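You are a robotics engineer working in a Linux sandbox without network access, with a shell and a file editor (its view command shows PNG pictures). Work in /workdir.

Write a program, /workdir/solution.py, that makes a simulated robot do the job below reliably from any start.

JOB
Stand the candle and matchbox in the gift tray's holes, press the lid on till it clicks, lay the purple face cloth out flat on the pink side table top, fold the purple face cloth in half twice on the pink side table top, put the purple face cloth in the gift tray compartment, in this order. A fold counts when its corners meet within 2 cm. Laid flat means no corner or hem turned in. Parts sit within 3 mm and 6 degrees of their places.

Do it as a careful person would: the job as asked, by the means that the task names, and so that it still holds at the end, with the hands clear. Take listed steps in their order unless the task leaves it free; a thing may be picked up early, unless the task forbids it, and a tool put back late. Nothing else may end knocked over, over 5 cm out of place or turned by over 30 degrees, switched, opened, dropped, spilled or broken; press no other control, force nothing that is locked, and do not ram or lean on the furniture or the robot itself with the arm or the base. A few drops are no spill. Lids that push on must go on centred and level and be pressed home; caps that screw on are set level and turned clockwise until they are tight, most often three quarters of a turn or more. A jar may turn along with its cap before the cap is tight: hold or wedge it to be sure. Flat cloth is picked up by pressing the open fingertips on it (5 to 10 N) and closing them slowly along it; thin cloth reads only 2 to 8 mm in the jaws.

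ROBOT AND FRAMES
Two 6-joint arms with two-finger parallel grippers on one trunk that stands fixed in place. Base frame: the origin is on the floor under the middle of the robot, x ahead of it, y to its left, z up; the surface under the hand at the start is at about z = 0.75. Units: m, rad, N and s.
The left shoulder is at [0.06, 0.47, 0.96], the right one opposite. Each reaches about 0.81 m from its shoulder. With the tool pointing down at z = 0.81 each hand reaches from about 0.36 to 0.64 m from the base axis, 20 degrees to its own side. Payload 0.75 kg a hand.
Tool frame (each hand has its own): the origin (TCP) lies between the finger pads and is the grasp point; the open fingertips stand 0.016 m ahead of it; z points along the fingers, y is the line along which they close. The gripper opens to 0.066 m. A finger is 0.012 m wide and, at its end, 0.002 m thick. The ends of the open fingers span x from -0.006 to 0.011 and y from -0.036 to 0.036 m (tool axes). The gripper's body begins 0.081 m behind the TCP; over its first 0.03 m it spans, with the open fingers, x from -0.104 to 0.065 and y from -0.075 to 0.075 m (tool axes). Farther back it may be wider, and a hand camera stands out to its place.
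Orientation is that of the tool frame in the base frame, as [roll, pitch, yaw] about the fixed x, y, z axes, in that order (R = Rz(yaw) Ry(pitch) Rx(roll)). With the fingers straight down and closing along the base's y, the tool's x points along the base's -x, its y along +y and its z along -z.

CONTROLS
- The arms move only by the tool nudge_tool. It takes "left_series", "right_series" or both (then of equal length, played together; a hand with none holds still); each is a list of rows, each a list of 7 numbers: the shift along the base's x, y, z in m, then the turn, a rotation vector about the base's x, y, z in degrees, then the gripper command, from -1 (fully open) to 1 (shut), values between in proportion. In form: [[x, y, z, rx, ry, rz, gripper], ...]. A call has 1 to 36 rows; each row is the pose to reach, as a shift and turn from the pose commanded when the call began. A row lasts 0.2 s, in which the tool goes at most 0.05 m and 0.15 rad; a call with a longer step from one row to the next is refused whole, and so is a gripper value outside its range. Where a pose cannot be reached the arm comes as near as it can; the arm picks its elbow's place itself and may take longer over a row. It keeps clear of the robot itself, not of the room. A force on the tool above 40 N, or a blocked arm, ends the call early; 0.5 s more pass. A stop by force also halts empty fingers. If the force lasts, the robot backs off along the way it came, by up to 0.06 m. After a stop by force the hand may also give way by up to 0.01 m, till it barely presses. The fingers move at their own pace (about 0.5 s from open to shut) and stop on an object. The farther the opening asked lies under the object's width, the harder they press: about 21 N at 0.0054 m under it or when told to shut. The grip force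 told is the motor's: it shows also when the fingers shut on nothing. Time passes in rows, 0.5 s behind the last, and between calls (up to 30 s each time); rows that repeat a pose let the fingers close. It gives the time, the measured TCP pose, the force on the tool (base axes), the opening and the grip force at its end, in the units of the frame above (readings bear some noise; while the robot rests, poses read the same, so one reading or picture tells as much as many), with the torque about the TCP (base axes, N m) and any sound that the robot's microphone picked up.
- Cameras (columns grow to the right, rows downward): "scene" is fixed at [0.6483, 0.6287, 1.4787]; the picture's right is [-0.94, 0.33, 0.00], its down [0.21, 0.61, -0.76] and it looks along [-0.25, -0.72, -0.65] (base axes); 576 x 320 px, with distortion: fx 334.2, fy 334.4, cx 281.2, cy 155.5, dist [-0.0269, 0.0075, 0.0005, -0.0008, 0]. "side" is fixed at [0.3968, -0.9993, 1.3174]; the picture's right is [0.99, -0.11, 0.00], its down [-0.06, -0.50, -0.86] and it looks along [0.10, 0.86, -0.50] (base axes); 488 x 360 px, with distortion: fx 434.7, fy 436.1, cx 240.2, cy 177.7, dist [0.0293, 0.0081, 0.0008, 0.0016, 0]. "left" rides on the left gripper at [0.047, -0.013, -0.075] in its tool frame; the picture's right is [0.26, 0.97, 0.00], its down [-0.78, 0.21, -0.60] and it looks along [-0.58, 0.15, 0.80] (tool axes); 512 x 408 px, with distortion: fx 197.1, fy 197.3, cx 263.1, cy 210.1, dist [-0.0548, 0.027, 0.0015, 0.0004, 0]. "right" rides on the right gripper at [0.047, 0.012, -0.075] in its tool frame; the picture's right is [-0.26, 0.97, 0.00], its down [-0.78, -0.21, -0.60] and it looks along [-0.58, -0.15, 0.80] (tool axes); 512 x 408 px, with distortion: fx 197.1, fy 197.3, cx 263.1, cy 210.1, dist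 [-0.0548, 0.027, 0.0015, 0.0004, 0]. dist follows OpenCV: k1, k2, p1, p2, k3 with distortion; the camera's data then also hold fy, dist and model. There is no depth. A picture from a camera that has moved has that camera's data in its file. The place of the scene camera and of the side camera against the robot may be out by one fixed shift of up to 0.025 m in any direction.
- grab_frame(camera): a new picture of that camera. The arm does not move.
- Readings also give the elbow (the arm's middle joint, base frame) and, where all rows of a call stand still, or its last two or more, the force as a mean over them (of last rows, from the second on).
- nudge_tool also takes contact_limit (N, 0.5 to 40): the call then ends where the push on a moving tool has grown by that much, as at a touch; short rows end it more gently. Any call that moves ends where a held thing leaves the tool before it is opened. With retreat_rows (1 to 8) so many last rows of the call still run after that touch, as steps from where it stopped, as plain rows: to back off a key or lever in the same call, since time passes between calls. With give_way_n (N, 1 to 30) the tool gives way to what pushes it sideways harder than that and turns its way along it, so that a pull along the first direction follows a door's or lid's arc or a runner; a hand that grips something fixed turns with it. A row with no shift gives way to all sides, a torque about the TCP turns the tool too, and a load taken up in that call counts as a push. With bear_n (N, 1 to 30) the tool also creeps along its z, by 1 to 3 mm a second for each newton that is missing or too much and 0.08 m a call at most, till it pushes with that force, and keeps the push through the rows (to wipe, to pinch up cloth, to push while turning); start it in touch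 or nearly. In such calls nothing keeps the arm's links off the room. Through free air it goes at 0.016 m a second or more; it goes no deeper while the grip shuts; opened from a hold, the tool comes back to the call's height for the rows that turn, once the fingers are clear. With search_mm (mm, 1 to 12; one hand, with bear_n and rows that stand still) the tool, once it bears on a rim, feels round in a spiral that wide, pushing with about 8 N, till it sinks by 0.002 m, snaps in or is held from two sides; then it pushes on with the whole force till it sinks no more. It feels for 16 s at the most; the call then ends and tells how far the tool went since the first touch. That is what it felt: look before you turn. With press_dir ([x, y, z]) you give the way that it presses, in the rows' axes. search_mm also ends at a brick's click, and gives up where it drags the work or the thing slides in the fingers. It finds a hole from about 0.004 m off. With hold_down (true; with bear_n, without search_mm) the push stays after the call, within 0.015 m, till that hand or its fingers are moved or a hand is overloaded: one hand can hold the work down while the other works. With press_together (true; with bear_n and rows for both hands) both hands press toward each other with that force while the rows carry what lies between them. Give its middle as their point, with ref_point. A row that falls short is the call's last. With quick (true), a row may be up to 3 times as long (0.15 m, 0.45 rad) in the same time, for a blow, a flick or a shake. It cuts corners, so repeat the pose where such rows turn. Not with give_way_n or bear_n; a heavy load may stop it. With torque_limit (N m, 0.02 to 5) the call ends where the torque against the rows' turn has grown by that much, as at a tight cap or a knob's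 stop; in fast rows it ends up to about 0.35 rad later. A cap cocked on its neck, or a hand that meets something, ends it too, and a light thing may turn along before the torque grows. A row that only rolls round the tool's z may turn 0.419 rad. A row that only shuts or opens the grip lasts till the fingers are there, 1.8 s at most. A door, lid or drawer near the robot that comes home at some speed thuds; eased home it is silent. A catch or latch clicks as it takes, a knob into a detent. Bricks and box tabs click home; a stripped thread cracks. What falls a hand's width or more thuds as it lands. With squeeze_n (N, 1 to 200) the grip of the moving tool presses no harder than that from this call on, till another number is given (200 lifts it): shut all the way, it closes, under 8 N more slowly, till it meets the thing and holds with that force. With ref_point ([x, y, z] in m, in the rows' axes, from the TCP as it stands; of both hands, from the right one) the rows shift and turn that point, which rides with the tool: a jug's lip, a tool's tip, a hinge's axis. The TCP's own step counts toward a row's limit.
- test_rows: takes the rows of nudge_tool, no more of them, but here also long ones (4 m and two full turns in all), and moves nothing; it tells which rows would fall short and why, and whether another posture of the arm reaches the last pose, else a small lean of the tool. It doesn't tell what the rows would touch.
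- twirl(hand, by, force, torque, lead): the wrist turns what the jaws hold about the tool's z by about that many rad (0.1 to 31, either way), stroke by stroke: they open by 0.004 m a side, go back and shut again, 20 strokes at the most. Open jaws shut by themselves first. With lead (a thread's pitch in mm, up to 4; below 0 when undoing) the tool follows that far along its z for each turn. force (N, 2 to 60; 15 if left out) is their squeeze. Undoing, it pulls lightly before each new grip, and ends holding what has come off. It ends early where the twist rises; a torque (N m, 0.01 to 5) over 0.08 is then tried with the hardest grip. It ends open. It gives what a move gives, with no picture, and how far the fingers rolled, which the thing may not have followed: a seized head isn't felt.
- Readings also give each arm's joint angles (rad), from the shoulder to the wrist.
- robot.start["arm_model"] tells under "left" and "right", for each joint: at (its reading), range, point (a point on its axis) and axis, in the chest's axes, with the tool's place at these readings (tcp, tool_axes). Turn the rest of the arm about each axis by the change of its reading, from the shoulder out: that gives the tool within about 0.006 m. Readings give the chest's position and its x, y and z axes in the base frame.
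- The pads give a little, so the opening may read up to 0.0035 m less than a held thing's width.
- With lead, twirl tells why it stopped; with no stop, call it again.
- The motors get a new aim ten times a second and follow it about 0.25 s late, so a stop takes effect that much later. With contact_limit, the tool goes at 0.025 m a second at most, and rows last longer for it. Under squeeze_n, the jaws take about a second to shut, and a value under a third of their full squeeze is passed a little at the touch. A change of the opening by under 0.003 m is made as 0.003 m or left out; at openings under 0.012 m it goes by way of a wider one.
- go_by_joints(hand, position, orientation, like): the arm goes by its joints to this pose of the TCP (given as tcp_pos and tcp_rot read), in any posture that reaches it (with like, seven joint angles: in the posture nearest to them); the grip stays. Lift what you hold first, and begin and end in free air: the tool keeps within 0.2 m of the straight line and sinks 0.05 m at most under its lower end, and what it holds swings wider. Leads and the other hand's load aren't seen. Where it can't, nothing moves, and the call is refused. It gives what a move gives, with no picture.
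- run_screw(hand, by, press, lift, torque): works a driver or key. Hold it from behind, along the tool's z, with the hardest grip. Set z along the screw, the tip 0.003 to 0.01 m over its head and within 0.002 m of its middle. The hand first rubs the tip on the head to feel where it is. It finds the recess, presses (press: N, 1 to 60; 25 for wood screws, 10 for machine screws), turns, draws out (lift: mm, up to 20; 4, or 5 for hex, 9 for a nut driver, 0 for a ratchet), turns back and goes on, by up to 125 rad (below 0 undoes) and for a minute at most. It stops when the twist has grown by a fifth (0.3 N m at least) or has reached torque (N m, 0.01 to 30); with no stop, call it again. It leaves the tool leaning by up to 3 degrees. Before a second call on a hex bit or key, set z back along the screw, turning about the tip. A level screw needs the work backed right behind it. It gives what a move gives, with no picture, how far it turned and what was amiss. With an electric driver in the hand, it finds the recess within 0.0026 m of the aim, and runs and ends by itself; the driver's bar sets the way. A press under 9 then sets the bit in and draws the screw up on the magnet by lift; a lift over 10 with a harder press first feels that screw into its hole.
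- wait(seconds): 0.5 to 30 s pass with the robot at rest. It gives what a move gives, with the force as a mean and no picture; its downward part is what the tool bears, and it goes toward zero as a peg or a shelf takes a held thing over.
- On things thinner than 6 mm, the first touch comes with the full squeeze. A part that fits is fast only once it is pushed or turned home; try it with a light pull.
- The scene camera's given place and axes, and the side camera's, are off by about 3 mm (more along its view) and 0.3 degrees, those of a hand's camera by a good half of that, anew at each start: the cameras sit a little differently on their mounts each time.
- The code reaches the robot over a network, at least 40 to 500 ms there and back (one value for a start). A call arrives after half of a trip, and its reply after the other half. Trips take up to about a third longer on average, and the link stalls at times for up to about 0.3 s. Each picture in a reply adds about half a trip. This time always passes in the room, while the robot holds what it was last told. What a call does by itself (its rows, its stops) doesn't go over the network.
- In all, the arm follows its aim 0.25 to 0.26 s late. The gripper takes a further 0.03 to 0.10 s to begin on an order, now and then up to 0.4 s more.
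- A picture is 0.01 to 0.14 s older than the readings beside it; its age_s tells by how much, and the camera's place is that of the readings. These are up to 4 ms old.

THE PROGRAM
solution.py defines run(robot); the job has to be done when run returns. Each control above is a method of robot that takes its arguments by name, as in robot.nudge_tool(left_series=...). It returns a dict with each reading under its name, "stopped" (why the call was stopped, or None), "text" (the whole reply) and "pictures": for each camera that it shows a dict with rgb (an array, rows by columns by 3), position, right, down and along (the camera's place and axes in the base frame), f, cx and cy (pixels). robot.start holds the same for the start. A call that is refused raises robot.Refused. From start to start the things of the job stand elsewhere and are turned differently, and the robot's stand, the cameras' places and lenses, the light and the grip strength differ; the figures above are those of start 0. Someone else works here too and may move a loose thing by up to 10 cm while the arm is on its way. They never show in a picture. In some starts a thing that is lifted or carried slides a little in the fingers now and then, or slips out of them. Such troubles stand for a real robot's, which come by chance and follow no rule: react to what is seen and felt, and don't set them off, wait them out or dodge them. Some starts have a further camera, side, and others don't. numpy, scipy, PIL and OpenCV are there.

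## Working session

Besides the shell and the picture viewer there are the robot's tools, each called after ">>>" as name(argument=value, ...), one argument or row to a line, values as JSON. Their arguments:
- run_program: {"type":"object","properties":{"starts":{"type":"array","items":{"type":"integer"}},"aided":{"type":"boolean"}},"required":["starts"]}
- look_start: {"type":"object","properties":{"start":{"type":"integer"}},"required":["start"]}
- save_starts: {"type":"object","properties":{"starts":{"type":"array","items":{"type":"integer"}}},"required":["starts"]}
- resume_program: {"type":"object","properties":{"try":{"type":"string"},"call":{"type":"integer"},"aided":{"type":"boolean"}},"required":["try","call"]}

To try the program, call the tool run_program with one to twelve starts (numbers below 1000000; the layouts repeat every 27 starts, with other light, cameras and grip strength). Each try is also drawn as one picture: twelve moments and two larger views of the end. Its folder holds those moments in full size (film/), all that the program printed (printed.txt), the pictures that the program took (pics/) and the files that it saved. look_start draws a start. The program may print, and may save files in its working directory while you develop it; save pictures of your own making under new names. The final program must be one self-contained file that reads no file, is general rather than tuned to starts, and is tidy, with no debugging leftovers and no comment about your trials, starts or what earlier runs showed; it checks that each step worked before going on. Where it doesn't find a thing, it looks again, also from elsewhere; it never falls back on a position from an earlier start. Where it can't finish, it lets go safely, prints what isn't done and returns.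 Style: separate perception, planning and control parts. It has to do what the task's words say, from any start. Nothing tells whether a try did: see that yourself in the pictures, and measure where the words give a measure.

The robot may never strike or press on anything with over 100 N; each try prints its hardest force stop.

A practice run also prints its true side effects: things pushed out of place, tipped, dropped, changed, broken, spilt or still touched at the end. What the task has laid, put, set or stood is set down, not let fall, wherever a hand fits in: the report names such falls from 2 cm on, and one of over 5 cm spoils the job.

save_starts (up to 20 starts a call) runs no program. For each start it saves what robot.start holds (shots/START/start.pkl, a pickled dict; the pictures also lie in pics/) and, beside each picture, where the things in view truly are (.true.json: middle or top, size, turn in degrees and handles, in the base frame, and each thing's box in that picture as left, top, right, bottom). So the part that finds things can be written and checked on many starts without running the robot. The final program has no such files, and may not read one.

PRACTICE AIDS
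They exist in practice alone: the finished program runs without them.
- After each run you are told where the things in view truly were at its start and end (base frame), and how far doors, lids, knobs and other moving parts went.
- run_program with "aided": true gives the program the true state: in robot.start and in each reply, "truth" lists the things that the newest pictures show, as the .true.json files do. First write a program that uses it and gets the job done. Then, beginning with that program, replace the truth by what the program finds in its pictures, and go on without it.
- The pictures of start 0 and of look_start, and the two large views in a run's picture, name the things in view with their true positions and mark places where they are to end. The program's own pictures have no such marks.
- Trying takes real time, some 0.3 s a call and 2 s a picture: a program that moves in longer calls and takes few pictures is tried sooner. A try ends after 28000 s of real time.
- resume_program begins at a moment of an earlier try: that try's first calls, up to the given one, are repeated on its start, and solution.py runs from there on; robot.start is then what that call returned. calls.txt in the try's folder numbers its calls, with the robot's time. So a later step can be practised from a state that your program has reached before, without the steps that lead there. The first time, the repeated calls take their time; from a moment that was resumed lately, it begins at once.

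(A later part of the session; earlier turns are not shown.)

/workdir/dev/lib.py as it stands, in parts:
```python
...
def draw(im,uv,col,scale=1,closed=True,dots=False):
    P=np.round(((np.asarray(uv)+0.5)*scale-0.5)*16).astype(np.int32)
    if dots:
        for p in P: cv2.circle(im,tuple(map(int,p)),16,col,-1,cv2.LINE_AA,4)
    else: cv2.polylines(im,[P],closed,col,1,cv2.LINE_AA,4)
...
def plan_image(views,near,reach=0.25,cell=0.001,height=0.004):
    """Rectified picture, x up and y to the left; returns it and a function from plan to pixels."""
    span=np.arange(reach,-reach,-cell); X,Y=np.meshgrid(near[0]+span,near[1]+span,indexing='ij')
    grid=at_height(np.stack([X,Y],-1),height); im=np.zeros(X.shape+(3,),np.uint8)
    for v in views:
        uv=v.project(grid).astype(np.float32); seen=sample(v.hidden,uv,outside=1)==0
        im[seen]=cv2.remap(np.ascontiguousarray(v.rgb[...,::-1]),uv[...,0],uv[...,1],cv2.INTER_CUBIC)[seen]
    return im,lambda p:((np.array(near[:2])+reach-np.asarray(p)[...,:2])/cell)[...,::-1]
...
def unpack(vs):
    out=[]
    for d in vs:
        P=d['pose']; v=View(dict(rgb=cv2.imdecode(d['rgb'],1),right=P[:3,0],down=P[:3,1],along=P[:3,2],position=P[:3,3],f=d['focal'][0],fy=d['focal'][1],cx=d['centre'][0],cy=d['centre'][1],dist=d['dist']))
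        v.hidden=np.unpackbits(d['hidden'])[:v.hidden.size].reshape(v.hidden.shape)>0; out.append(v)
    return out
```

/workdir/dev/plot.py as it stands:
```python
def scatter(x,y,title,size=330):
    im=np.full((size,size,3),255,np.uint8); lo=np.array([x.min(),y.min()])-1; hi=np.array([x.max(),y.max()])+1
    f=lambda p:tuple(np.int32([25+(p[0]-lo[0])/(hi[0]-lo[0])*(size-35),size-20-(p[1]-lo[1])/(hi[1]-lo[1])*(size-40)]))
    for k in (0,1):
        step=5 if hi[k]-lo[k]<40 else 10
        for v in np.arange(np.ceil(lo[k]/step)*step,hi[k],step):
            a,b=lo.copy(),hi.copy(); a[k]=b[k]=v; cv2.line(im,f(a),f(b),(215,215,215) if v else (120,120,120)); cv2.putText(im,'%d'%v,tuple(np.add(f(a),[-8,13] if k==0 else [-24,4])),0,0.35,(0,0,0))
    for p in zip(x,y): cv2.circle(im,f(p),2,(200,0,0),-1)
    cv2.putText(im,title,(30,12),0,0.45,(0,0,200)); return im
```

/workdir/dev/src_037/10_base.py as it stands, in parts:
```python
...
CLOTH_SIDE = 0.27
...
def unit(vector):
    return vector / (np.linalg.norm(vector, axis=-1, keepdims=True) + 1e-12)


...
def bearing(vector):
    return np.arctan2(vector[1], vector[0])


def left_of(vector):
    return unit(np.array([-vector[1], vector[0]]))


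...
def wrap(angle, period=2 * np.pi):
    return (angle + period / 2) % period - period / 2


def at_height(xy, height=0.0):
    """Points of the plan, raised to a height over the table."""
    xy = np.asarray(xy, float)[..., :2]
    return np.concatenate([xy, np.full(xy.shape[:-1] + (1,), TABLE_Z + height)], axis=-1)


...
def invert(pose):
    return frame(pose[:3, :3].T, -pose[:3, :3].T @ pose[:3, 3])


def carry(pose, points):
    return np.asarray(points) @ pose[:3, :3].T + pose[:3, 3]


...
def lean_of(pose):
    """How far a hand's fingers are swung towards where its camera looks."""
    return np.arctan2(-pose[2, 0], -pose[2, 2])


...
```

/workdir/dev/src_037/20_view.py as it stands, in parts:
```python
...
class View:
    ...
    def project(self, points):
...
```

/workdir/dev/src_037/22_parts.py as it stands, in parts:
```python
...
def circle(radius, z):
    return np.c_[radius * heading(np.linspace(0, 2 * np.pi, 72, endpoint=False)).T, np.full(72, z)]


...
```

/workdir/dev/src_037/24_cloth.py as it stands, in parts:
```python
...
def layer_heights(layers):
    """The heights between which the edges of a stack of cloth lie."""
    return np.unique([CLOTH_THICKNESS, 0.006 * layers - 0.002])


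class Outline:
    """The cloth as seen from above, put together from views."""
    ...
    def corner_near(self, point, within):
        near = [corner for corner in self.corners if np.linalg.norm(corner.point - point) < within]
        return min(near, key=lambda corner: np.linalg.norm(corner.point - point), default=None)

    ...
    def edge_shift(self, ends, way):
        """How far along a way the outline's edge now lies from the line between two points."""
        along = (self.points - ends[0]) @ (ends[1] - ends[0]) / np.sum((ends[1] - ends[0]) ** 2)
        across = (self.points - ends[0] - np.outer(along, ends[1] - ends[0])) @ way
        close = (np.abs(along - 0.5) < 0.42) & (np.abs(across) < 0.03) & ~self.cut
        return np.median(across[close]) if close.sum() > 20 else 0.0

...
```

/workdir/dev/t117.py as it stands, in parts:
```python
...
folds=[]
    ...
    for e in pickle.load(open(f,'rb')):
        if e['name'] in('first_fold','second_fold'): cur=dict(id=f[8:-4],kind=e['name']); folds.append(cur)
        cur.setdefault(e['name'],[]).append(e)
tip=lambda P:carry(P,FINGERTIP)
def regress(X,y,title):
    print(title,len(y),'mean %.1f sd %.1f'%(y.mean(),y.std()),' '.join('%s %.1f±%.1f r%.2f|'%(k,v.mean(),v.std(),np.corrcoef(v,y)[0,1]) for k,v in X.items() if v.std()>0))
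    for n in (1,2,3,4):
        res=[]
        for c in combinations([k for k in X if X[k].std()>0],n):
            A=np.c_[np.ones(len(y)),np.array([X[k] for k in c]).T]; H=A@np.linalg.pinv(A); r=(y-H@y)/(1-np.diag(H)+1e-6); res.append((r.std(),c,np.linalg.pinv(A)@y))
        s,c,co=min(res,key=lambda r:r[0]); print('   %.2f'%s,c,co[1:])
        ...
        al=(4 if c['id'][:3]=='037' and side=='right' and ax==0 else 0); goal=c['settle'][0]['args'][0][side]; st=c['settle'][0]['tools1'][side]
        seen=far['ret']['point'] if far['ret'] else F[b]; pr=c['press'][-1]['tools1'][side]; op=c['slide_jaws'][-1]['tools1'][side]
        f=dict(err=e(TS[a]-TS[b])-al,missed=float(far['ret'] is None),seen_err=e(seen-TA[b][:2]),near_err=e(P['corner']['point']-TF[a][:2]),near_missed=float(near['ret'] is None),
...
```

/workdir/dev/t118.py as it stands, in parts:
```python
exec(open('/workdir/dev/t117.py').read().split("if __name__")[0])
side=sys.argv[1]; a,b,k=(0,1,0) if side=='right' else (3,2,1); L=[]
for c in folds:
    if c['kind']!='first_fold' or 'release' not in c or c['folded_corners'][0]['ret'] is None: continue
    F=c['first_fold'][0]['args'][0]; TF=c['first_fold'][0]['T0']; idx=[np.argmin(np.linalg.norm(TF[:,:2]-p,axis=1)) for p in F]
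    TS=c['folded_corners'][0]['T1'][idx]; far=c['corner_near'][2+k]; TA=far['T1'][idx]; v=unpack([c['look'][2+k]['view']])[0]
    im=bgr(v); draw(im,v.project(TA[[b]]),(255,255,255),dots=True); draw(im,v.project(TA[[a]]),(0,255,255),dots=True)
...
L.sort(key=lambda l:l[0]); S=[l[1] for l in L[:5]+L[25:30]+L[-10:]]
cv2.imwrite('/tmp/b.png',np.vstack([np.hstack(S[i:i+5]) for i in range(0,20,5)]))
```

```bash
cd /workdir; python3 dev/t118.py left; cp /tmp/b.png /tmp/a.png; cat > dev/t120.py <<'E'
exec(open('/workdir/dev/t117.py').read().split("if __name__")[0])
side=sys.argv[1]; a,b,k=(0,1,0) if side=='right' else (3,2,1); L=[]
for c in folds:
    if c['kind']!='first_fold' or 'release' not in c or c['folded_corners'][0]['ret'] is None: continue
    F=c['first_fold'][0]['args'][0]; TF=c['first_fold'][0]['T0']; idx=[np.argmin(np.linalg.norm(TF[:,:2]-p,axis=1)) for p in F]
    TS=c['folded_corners'][0]['T1'][idx]; far=c['corner_near'][2+k]; TA=far['T1'][idx]; v=unpack([c['look'][2+k]['view']])[0]
    near=F[b]+[-0.03,0.02*(1-2*k)]; im,f=plan_image([v],near,0.09,0.0006); o=Outline([v],near,reach=0.1); draw(im,f(o.points[~o.cut][::3]),(0,255,255),dots=True)
    draw(im,f(TA[[b]]),(255,255,255),dots=True); cv2.circle(im,tuple(np.int32(f(TA[b]))),4,(255,255,255),1)
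    if far['ret']: cv2.circle(im,tuple(np.int32(f(far['ret']['point']))),4,(0,255,0),1)
    err=(TS[a]-TS[b])[:2]*1e3-[4*(c['id'][:3]=='037' and k==0),0]
    cv2.putText(im,'%s err %.0f,%.0f z%.0f'%(c['id'][-3:],*err,TA[b][2]*1e3-750),(5,20),0,0.6,(255,255,255),2); L.append((TA[b][2],im))
L.sort(key=lambda l:l[0]); S=[l[1] for l in L[:24:4]+L[30:48:3]+L[-12:]]
cv2.imwrite('/tmp/b.png',np.vstack([np.hstack(S[i:i+6]) for i in range(0,24,6)]))
E
python3 dev/t120.py right
```

```text
(no output)
```

View /tmp/b.png

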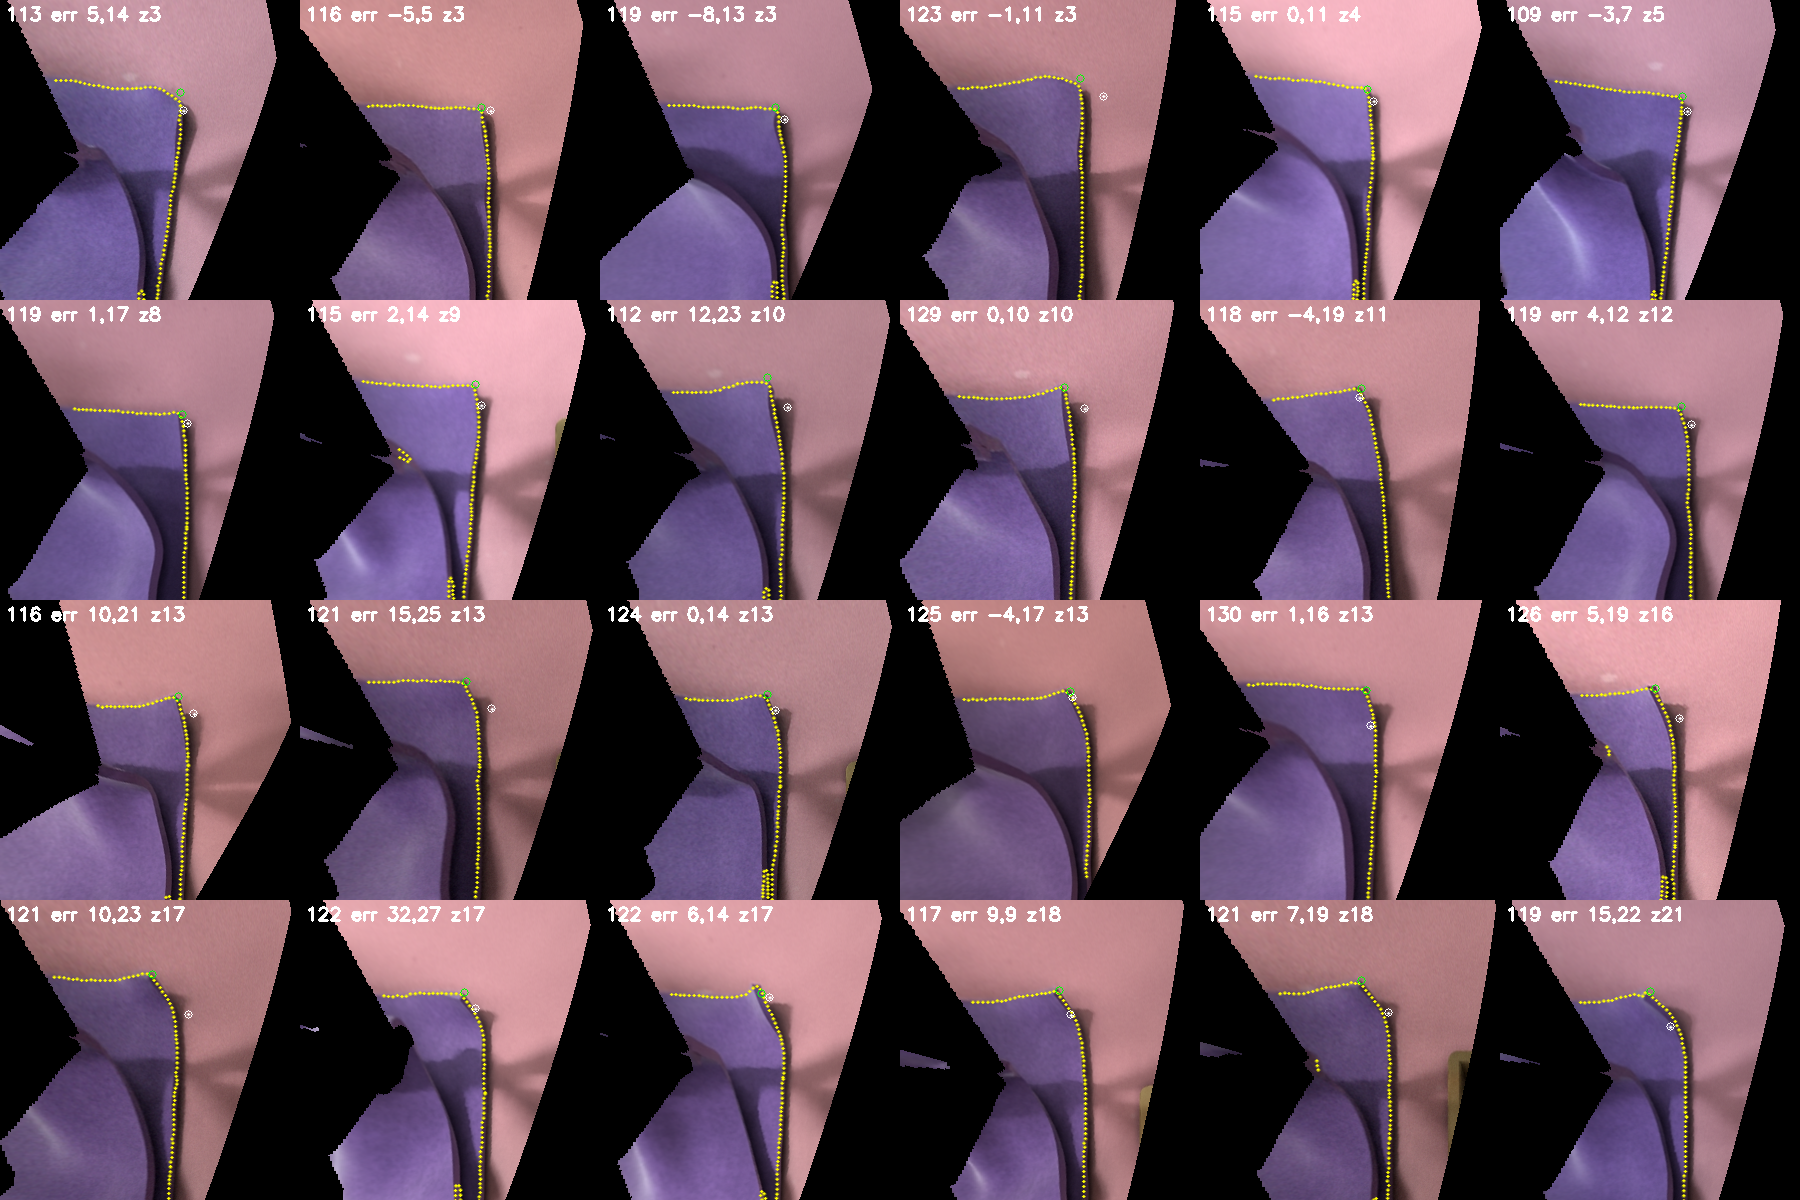

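View /tmp/a.png

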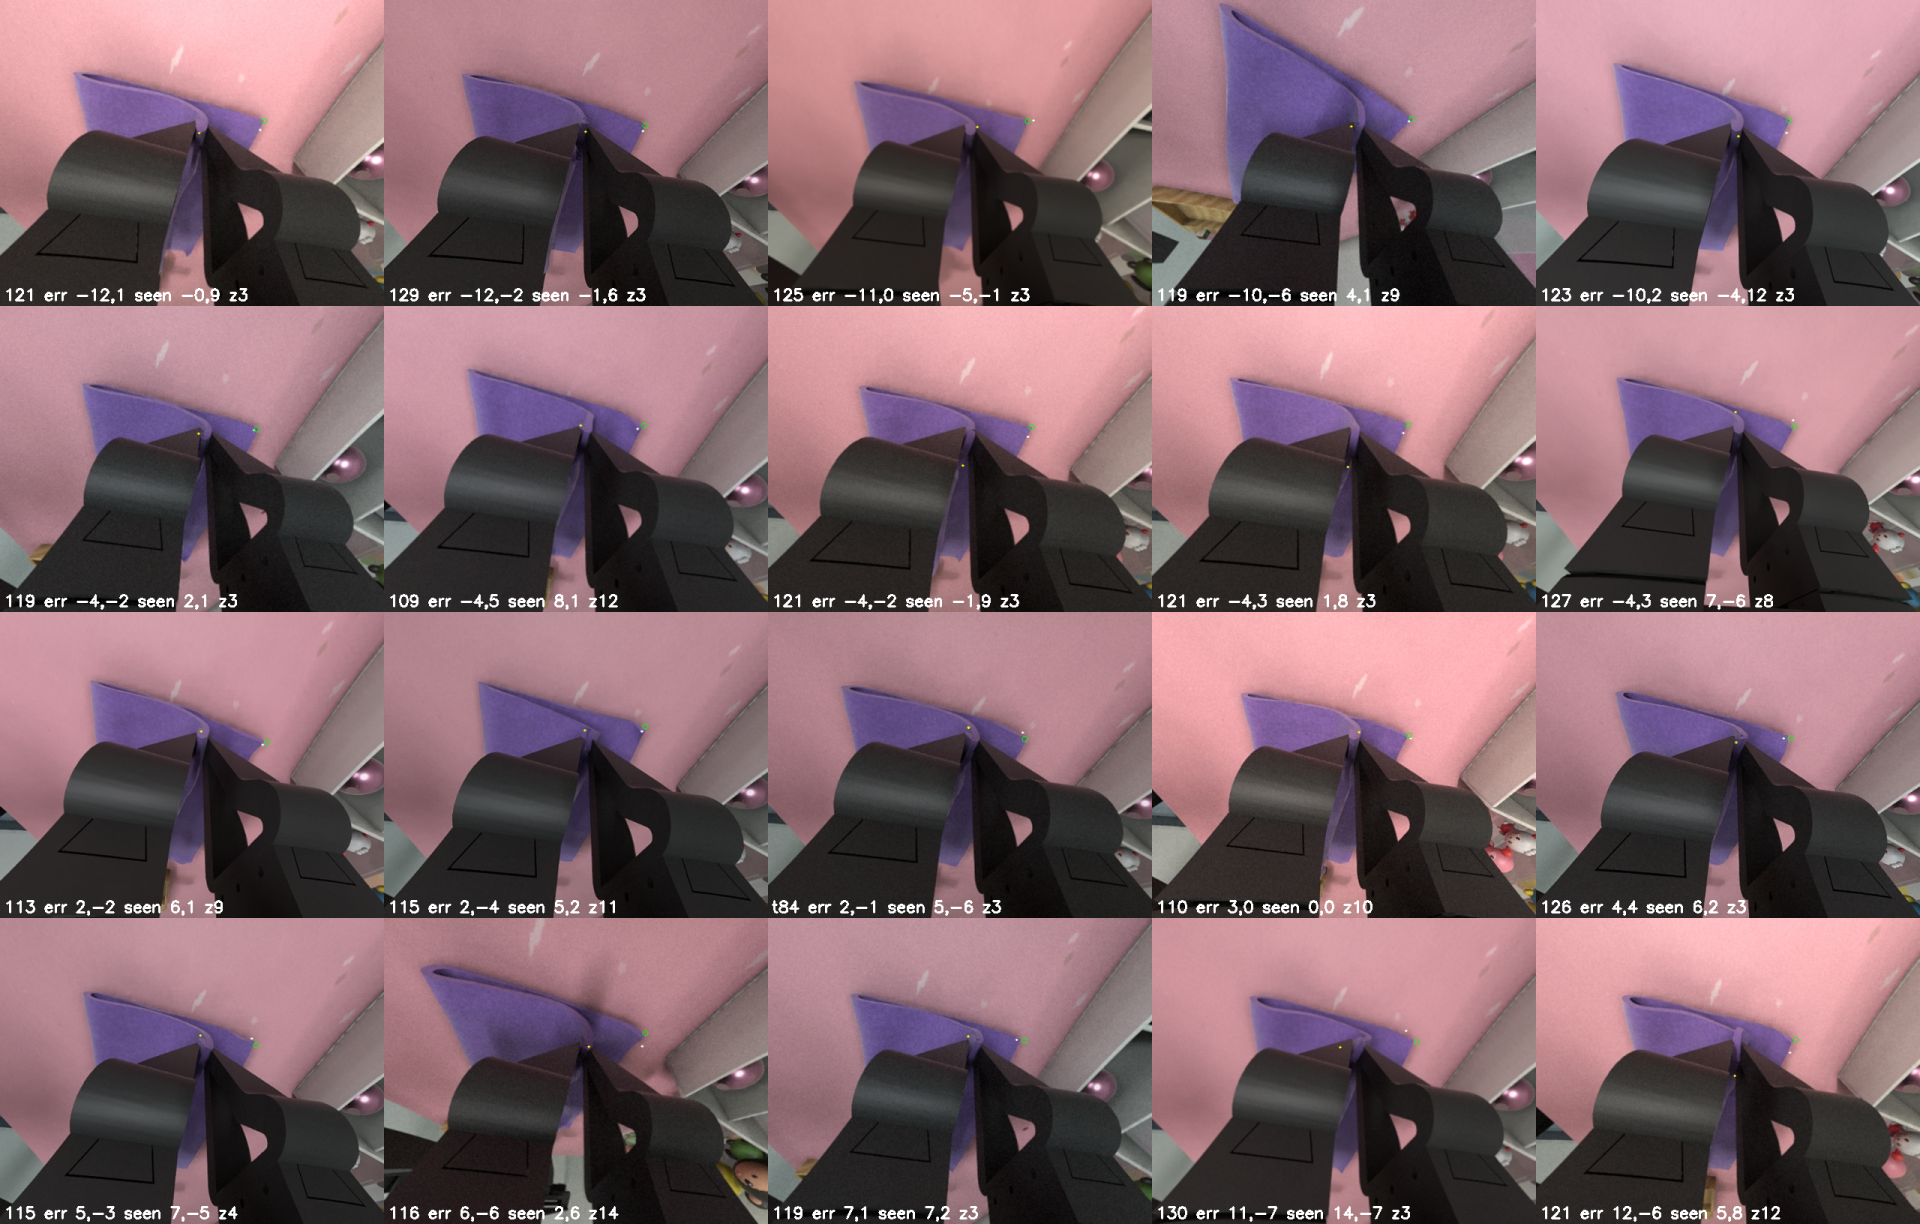

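```bash
cd /workdir; cat > dev/t121.py <<'E'
exec(open('/workdir/dev/t117.py').read().split("if __name__")[0])
def curl(o,point,way,inward,lo=0.04,hi=0.09):
    back,inside=(point-o.points)@way,(o.points-point)@inward
    close=(back>lo)&(back<hi)&(np.abs(inside)<0.035)&~o.cut
    if close.sum()<20: return np.nan,np.nan
    bins=np.round(back[close]/0.005); B=np.unique(bins); m=np.array([inside[close][bins==q].min() for q in B])
    return -np.polyfit(B*0.005,m,1)[1]*1e3,-np.median(m)*1e3
ims=[]
for side in ('right','left'):
  a,b,k=(0,1,0) if side=='right' else (3,2,1); X={}; Y=[]; Z=[]
  for c in folds:
    if c['kind']!='first_fold' or 'release' not in c or c['folded_corners'][0]['ret'] is None: continue
    F=c['first_fold'][0]['args'][0]; TF=c['first_fold'][0]['T0']; idx=[np.argmin(np.linalg.norm(TF[:,:2]-p,axis=1)) for p in F]; TF=TF[idx]
    way=unit(F[1]+F[2]-F[0]-F[3]); B=np.array([way,left_of(way)]); e=lambda v:B@np.asarray(v)[:2]*1e3
    TS=c['folded_corners'][0]['T1'][idx]; near,far=c['corner_near'][k],c['corner_near'][2+k]; TA=far['T1'][idx]; P=c['close_on'][0]['args'][0][k]
    v=unpack([c['look'][2+k]['view']])[0]; o=Outline([v],F[b]-0.03*way,reach=0.1); cn=o.corner_near(F[b],0.035)
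    used=far['ret']['point'] if far['ret'] else F[b]
    if cn is None: print('none',c['id'],far['ret'] is None); continue
    seen=cn.point; inward=left_of(way)*(1-2*k); cu=curl(o,seen,way,inward)
    if np.isnan(cu[0]): print('nan',c['id']); continue
    al=np.array([4*(c['id'][:3]=='037' and side=='right'),0]); Y.append(e(TS[a]-TS[b])-al+e(seen-used)); Z.append(TA[b][2]*1e3-750)
    along,ahead=(o.points-seen)@inward,(o.points-seen)@way; cl=(along>0.02)&(along<0.06)&(np.abs(ahead)<0.02)&~o.cut
    f=dict(base=e(seen-F[b]),near=e(P['corner']['point']-F[a]),offset=e(P['spot']-P['corner']['point']),closing=e(tip(c['close_on'][0]['tools1'][side])[:2]-P['spot']),far=(carry(invert(far['table']),at_height(F[b]))[:2]*100))
    for key,q in f.items(): X.setdefault(key+'x',[]).append(q[0]); X.setdefault(key+'y',[]).append(q[1])
    for key,q in dict(jaw=np.degrees(wrap(bearing(P['inward'])-bearing(way))),yaw=np.degrees(bearing(way)),doubt=cn.doubt,curl=cu[0],curl2=cu[1],hem=np.median(ahead[cl])*1e3 if cl.sum()>3 else 0).items(): X.setdefault(key,[]).append(q)
  X={k:np.array(v) for k,v in X.items()}; Y=np.array(Y); Z=np.array(Z)
  for ax in (0,1): regress(X,np.clip(Y[:,ax],-14,20+6*ax),side+str(ax))
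  ims.append(np.hstack([scatter(X['curl'],Z,'curl z'),scatter(X['curl'],Y[:,0],'curl x'),scatter(X['curl'],Y[:,1],'curl y'),scatter(X['curl2'],Y[:,0],'curl2 x'),scatter(X['curl2'],Y[:,1],'curl2 y')]))
cv2.imwrite('/tmp/b.png',np.vstack(ims))
E
python3 dev/t121.py | cut -c1-600
```

```text
none 036_start119 False
right0 59 mean 1.8 sd 6.4 basex 4.0±5.7 r0.16| basey 7.2±4.8 r0.26| nearx 2.0±1.2 r0.28| neary -0.6±1.9 r-0.37| offsetx 38.2±2.0 r-0.11| offsety 13.4±2.5 r0.28| closingx -5.3±2.0 r0.26| closingy 4.7±1.1 r-0.26| farx 3.8±1.7 r-0.07| fary 7.4±0.9 r-0.43| jaw 1.4±4.7 r0.19| yaw -0.4±2.6 r-0.14| doubt 3.0±0.7 r0.56| curl 6.3±4.2 r0.46| curl2 6.0±4.2 r0.45| hem -1.1±2.9 r-0.36|
   5.56 ('doubt',) [5.]
   5.23 ('neary', 'doubt') [-1.08  4.76]
   4.93 ('nearx', 'neary', 'doubt') [ 1.5  -1.11  4.73]
   4.81 ('nearx', 'neary', 'fary', 'doubt') [ 1.54 -0.86 -1.55  4.25]
right1 59 mean 14.1 sd 5.4 basex 4.0±5.7 r0.17| basey 7.2±4.8 r0.26| nearx 2.0±1.2 r-0.21| neary -0.6±1.9 r-0.36| offsetx 38.2±2.0 r-0.17| offsety 13.4±2.5 r0.47| closingx -5.3±2.0 r-0.10| closingy 4.7±1.1 r-0.07| farx 3.8±1.7 r-0.22| fary 7.4±0.9 r-0.19| jaw 1.4±4.7 r0.43| yaw -0.4±2.6 r-0.03| doubt 3.0±0.7 r0.35| curl 6.3±4.2 r0.33| curl2 6.0±4.2 r0.34| hem -1.1±2.9 r-0.30|
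   4.96 ('offsety',) [1.04]
   4.77 ('basey', 'jaw') [0.42 0.58]
   4.56 ('offsety', 'farx', 'yaw') [ 1.33 -1.46  0.69]
   4.38 ('offsety', 'farx', 'yaw', 'curl2') [ 1.23 -1.49  0.63  0.38]
left0 60 mean -1.3 sd 5.2 basex -2.2±3.9 r0.17| basey 0.5±2.9 r-0.37| nearx 2.0±1.8 r0.00| neary 1.1±1.4 r-0.13| offsetx 35.8±1.6 r0.04| offsety -10.6±2.5 r0.25| closingx -1.1±1.2 r0.13| closingy -0.9±0.9 r-0.17| farx 4.2±1.6 r-0.11| fary 34.8±0.9 r0.01| jaw -1.0±6.0 r0.25| yaw -0.4±2.6 r-0.29| doubt 17.0±3.4 r0.20| curl 2.1±2.1 r0.35| curl2 2.8±2.4 r0.31| hem 0.0±1.0 r-0.03|
   5.00 ('basey',) [-0.65]
   4.92 ('yaw', 'curl') [-0.57  0.84]
   4.89 ('offsetx', 'jaw', 'curl') [-1.08  0.42  0.86]
   4.79 ('offsetx', 'jaw', 'doubt', 'curl') [-1.46  0.73 -0.56  1.09]
left1 60 mean 0.7 sd 3.7 basex -2.2±3.9 r0.11| basey 0.5±2.9 r-0.00| nearx 2.0±1.8 r0.24| neary 1.1±1.4 r-0.30| offsetx 35.8±1.6 r0.30| offsety -10.6±2.5 r0.47| closingx -1.1±1.2 r0.30| closingy -0.9±0.9 r-0.20| farx 4.2±1.6 r-0.01| fary 34.8±0.9 r0.01| jaw -1.0±6.0 r0.46| yaw -0.4±2.6 r-0.07| doubt 17.0±3.4 r0.27| curl 2.1±2.1 r-0.28| curl2 2.8±2.4 r-0.20| hem 0.0±1.0 r-0.01|
   3.30 ('offsety',) [0.7]
   3.16 ('offsety', 'curl') [ 0.73 -0.53]
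   3.13 ('offsety', 'closingy', 'curl') [ 0.75 -0.82 -0.51]
   3.09 ('offsety', 'closingy', 'fary', 'curl') [ 0.83 -0.85  0.9  -0.6 ]
```

View /tmp/b.png

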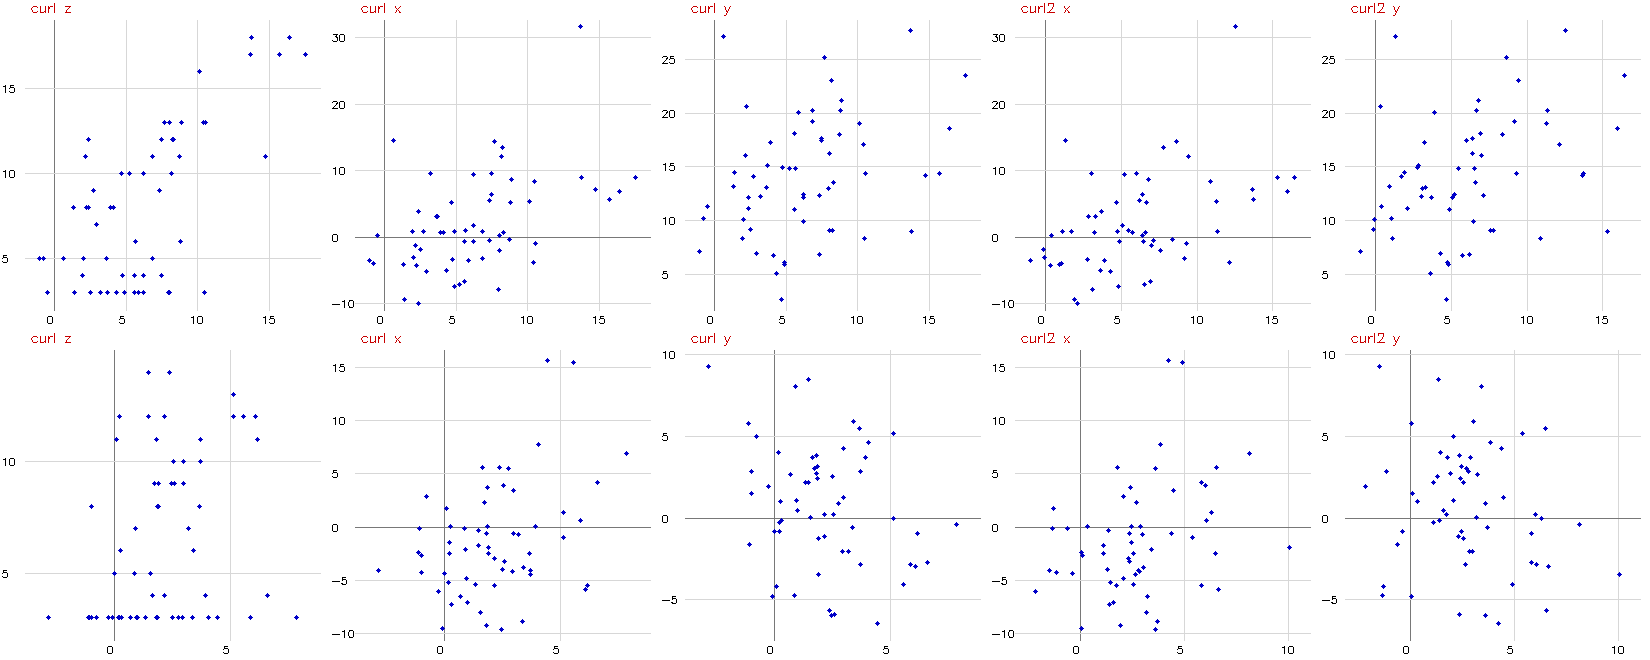

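```bash
cd /workdir; cat > dev/t122.py <<'E'
exec(open('/workdir/dev/t117.py').read().split("if __name__")[0])
X={};Y=[];L=[];W=[]
for c0,c in zip(folds,folds[1:]):
    if c['kind']!='second_fold' or 'release' not in c or c['folded_corners'][0]['ret'] is None: continue
    F=c0['first_fold'][0]['args'][0]; TF=c0['first_fold'][0]['T0']; idx=[np.argmin(np.linalg.norm(TF[:,:2]-p,axis=1)) for p in F]
    S=c['second_fold'][0]['args'][0]; T0=c['second_fold'][0]['T0'][idx]; TK=c['folded_corners'][0]['T1'][idx]; TA=c['look'][1]['T1'][idx]
    way=unit(S[3]-S[0]); B=np.array([way,left_of(way)]); e=lambda v:B@np.asarray(v)[:2]*1e3
    P=c['close_on'][0]['args'][0][0]; V=unpack([l['view'] for l in c['look'][:2]])
    O=[Outline([v],ends.mean(0),layer_heights(2),0.1) for v,ends in zip(V,(S[:2],S[2:]))]; sh=[o.edge_shift(ends,way) for o,ends in zip(O,(S[:2],S[2:]))]
    start=S[0]-left_of(way)*CLOTH_SIDE/4+way*sh[0]; goal=c['settle'][0]['args'][0]['left']; st=c['settle'][0]['tools1']['left']; pr=c['press'][-1]['tools1']['left']; op=c['slide_jaws'][-1]['tools1']['left']
    al=np.array([0.0015,0.003])*0 
    Y.append(np.r_[e((TK[0]+TK[1]-TK[2]-TK[3])/2),e(TK[0]-TK[2]),e(TK[1]-TK[2])])
    f=dict(offset=e(P['spot']-start),closing=e(tip(c['close_on'][0]['tools1']['left'])[:2]-P['spot']),press=e(tip(pr)-tip(st)),opening=e(tip(op)-tip(pr)),resid=e(tip(st)-tip(goal)),
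           tR=e(T0[0]-T0[1]),tL=e(T0[3]-T0[2]),tbase=e(TA[2]-T0[2]),tafter=e(TK[2]-TA[2]))
    for key,q in f.items(): X.setdefault(key+'w',[]).append(q[0]); X.setdefault(key+'l',[]).append(q[1])
    for key,q in dict(sh0=sh[0]*1e3,sh1=sh[1]*1e3,run=c['id'][2]=='7',lenN=np.linalg.norm(S[3]-S[0])*1e3,lenF=np.linalg.norm(S[2]-S[1])*1e3,wR=np.linalg.norm(S[1]-S[0])*1e3,wL=np.linalg.norm(S[2]-S[3])*1e3,skewR=(S[1]-S[0])@way*1e3,skewL=(S[2]-S[3])@way*1e3,
         yaw=np.degrees(bearing(way))-90,gap=P['gap']*1e3,pz=tip(pr)[2]*1e3-750,oz=tip(op)[2]*1e3-750,lean0=np.degrees(lean_of(P['pose'])),lean1=np.degrees(lean_of(st)),tz3=T0[3,2]*1e3-750,tz0=T0[0,2]*1e3-750).items(): X.setdefault(key,[]).append(float(q))
    im=bgr(V[1]); draw(im,V[1].project(TA),(255,255,255),dots=True); draw(im,V[1].project(at_height(S[2:]+way*sh[1],0.004)),(0,255,0),closed=False)
    cv2.putText(im,'%s err %.0f,%.0f sh %.0f'%(c['id'][-3:],*Y[-1][:2],sh[1]*1e3),(5,400),0,0.7,(255,255,255),2); L.append((Y[-1][0],cv2.resize(im,(384,306),interpolation=cv2.INTER_AREA)))
X={k:np.array(v) for k,v in X.items()}; Y=np.array(Y)
for j in range(2):
    y=Y[:,j].copy()
    for r in (0,1): y[X['run']==r]-=y[X['run']==r].mean()
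    regress(X,y,'all%d'%j); regress({k:v for k,v in X.items() if k[0]!='t' and k[:4] not in('open','pres')and k[1:]!='z'},y,'known%d'%j)
L.sort(key=lambda l:l[0]); S=[l[1] for l in L[:5]+L[25:30]+L[-5:]]
cv2.imwrite('/tmp/b.png',np.vstack([np.hstack(S[i:i+5]) for i in range(0,15,5)]))
E
python3 dev/t122.py | grep -v "^known" | cut -c1-1100
```

```text
all0 59 mean 0.0 sd 7.0 offsetw 45.3±2.5 r-0.11| offsetl -0.6±2.3 r0.16| closingw -4.1±1.6 r-0.23| closingl 0.7±1.3 r-0.02| pressw -0.0±1.3 r-0.01| pressl -2.3±1.2 r-0.14| openingw 26.4±2.3 r0.15| openingl -0.2±2.0 r0.01| residw 0.2±0.8 r-0.04| residl 0.1±0.7 r0.04| tRw 13.5±5.7 r-0.10| tRl -3.8±8.3 r-0.10| tLw 0.7±3.7 r0.26| tLl 1.4±5.0 r0.00| tbasew -3.7±3.3 r0.29| tbasel 2.1±0.9 r-0.12| tafterw 10.4±4.5 r-0.07| tafterl 0.1±3.2 r0.04| sh0 -3.1±0.9 r0.05| sh1 -5.9±3.7 r0.19| run 0.5±0.5 r0.00| lenN 280.2±1.8 r-0.18| lenF 268.7±3.3 r0.21| wR 137.1±2.1 r0.03| wL 135.8±1.8 r-0.03| skewR 3.7±4.1 r-0.30| skewL -7.8±2.9 r-0.07| yaw -0.9±3.1 r-0.06| pz 17.7±2.2 r0.16| oz 12.0±1.4 r-0.01| lean0 19.4±6.5 r-0.01| lean1 19.6±6.2 r-0.01| tz3 17.3±4.3 r0.06| tz0 18.3±5.3 r0.06|
   6.89 ('skewR',) [-0.53]
   6.69 ('closingw', 'skewR') [-1.09 -0.55]
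   6.50 ('closingw', 'tbasew', 'skewR') [-1.17  0.63 -0.53]
   6.39 ('closingw', 'openingw', 'tbasew', 'skewR') [-1.48  0.72  0.59 -0.55]
   6.89 ('skewR',) [-0.53]
   6.69 ('closingw', 'skewR') [-1.09 -0.55]
   6.66 ('closingw', 'sh1', 'skewR') [-1.36  0.48 -0.53]
   6.46 ('offsetw', 'offsetl', 'closingw', 'sh1') [-1.11  1.49 -1.88  0.57]
all1 59 mean -0.0 sd 4.5 offsetw 45.3±2.5 r0.16| offsetl -0.6±2.3 r0.07| closingw -4.1±1.6 r-0.30| closingl 0.7±1.3 r0.07| pressw -0.0±1.3 r-0.09| pressl -2.3±1.2 r0.16| openingw 26.4±2.3 r-0.07| openingl -0.2±2.0 r0.15| residw 0.2±0.8 r-0.23| residl 0.1±0.7 r-0.07| tRw 13.5±5.7 r0.21| tRl -3.8±8.3 r-0.34| tLw 0.7±3.7 r0.28| tLl 1.4±5.0 r0.07| tbasew -3.7±3.3 r0.05| tbasel 2.1±0.9 r-0.25| tafterw 10.4±4.5 r-0.19| tafterl 0.1±3.2 r-0.19| sh0 -3.1±0.9 r-0.24| sh1 -5.9±3.7 r-0.18| run 0.5±0.5 r-0.00| lenN 280.2±1.8 r-0.07| lenF 268.7±3.3 r0.34| wR 137.1±2.1 r0.13| wL 135.8±1.8 r0.04| skewR 3.7±4.1 r-0.32| skewL -7.8±2.9 r-0.02| yaw -0.9±3.1 r0.27| pz 17.7±2.2 r-0.14| oz 12.0±1.4 r-0.44| lean0 19.4±6.5 r0.28| lean1 19.6±6.2 r0.27| tz3 17.3±4.3 r0.16| tz0 18.3±5.3 r-0.02|
   4.26 ('oz',) [-1.46]
   3.97 ('oz', 'lean0') [-1.61  0.24]
   3.70 ('skewR', 'oz', 'lean0') [-0.37 -1.4   0.29]
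   3.62 ('tbasew', 'sh1', 'skewR', 'yaw') [ 1.11 -1.12 -0.46  0.62]
   4.39 ('lenF',) [0.46]
   4.14 ('lenF', 'lean0') [0.55 0.25]
   4.07 ('offsetw', 'skewR', 'lean0') [ 0.41 -0.43  0.31]
   3.98 ('offsetw', 'sh1', 'skewR', 'lean0') [ 0.45 -0.32 -0.46  0.33]
```

View /tmp/b.png

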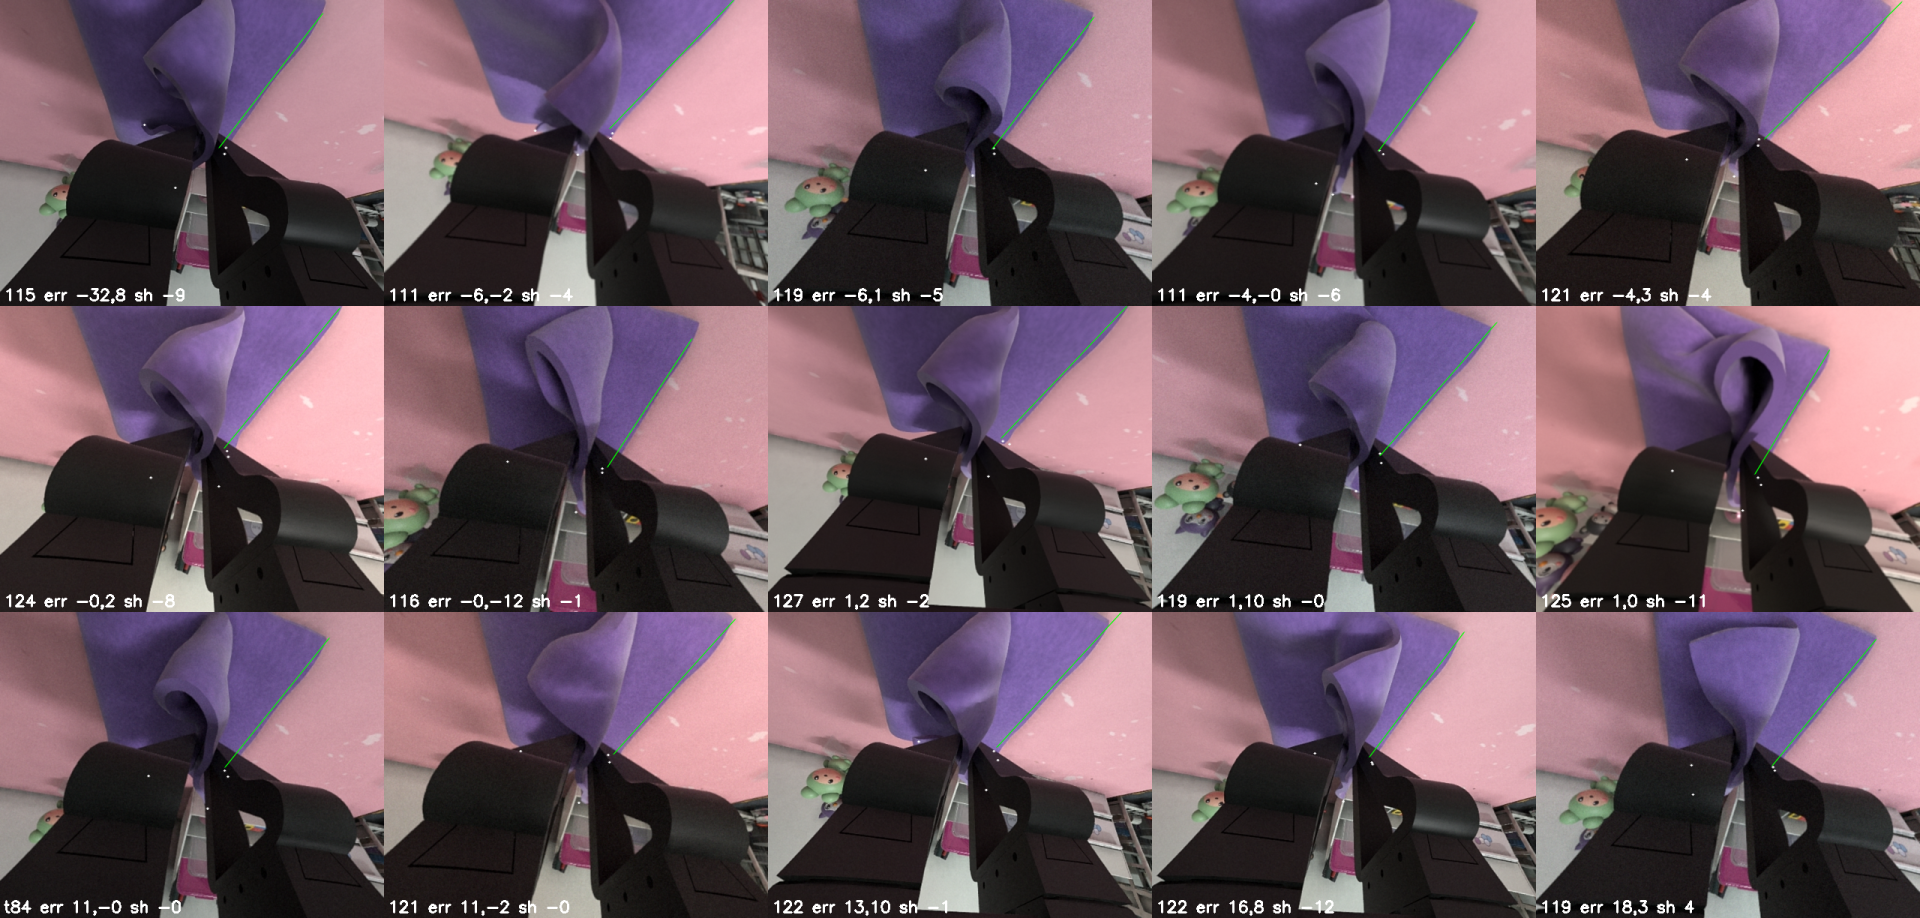

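```bash
cd /workdir; sed -i "s/    y=Y\[:,j\].copy()/    y=np.clip(Y[:,j],-9,99)/" dev/t122.py; python3 dev/t122.py | sed 's/ offsetw.*//' | head -10; cat >> dev/t122.py <<'E'
for r in (0,1): print('run',r,np.median(Y[X['run']==r],0).round(1),Y[X['run']==r].mean(0).round(1))
E
python3 dev/t122.py | tail -2; grep -n "ALLOWANCE =" dev/src_036/44*.py runs/036_start110/solution.py; grep -n "def corner_near" -A4 dev/src/*.py | head -20; grep -n "corner_near" dev/src/*.py
```

```text
all0 59 mean 0.0 sd 5.7
   5.51 ('skewR',) [-0.51]
   5.26 ('closingw', 'skewR') [-1.07 -0.54]
   5.01 ('closingw', 'skewR', 'pz') [-1.09 -0.6   0.88]
   4.97 ('closingw', 'tbasew', 'skewR', 'pz') [-1.13  0.38 -0.57  0.66]
known0 59 mean 0.0 sd 5.7
   5.51 ('skewR',) [-0.51]
   5.26 ('closingw', 'skewR') [-1.07 -0.54]
   5.24 ('offsetw', 'closingw', 'skewR') [-0.48 -1.06 -0.59]
   5.03 ('offsetw', 'offsetl', 'closingw', 'skewR') [-0.97  1.03 -1.43 -0.48]
run 0 [-1.  -0.5  5.  -1.6 -6.7 -0.8] [ 0.2 -0.4  5.8 -1.3 -5.8  0.5]
run 1 [ 3.   2.   7.  -2.   1.9  6. ] [ 3.4  2.6  7.9 -2.3  1.9  6.7]
dev/src_036/44_cloth_plan.py:22:    FIRST_ALLOWANCE = np.array([[0.005, 0.010], [0.011, 0.003]])
dev/src_036/44_cloth_plan.py:23:    SECOND_ALLOWANCE = np.array([0.0125, 0.002])
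runs/036_start110/solution.py:1700:    FIRST_ALLOWANCE = np.array([[0.005, 0.010], [0.011, 0.003]])
runs/036_start110/solution.py:1701:    SECOND_ALLOWANCE = np.array([0.0125, 0.002])
dev/src/24_cloth.py:60:    def corner_near(self, point, within):
dev/src/24_cloth.py-61-        near = [corner for corner in self.corners if np.linalg.norm(corner.point - point) < within]
dev/src/24_cloth.py-62-        return min(near, key=lambda corner: np.linalg.norm(corner.point - point), default=None)
dev/src/24_cloth.py-63-
dev/src/24_cloth.py-64-    def edge_points(self, spacing=30):
--
dev/src/44_cloth_plan.py:85:    def corner_near(self, side, point, within):
dev/src/44_cloth_plan.py-86-        """The corner that a hand's camera shows near a point, or None."""
dev/src/44_cloth_plan.py-87-        return Outline([self.hands.look(side)], point, reach=0.07).corner_near(point, within)
dev/src/44_cloth_plan.py-88-
dev/src/44_cloth_plan.py-89-    def views_from_side(self, point, angles):
dev/src/24_cloth.py:60:    def corner_near(self, point, within):
dev/src/44_cloth_plan.py:85:    def corner_near(self, side, point, within):
dev/src/44_cloth_plan.py:87:        return Outline([self.hands.look(side)], point, reach=0.07).corner_near(point, within)
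dev/src/44_cloth_plan.py:145:        corner = self.corner_near(pinch.side, pinch.corner.point, 0.025)
dev/src/44_cloth_plan.py:400:            seen = [self.corner_near(pinch.side, far, 0.03) for pinch, far in zip(pinches, corners[1:3])]
```

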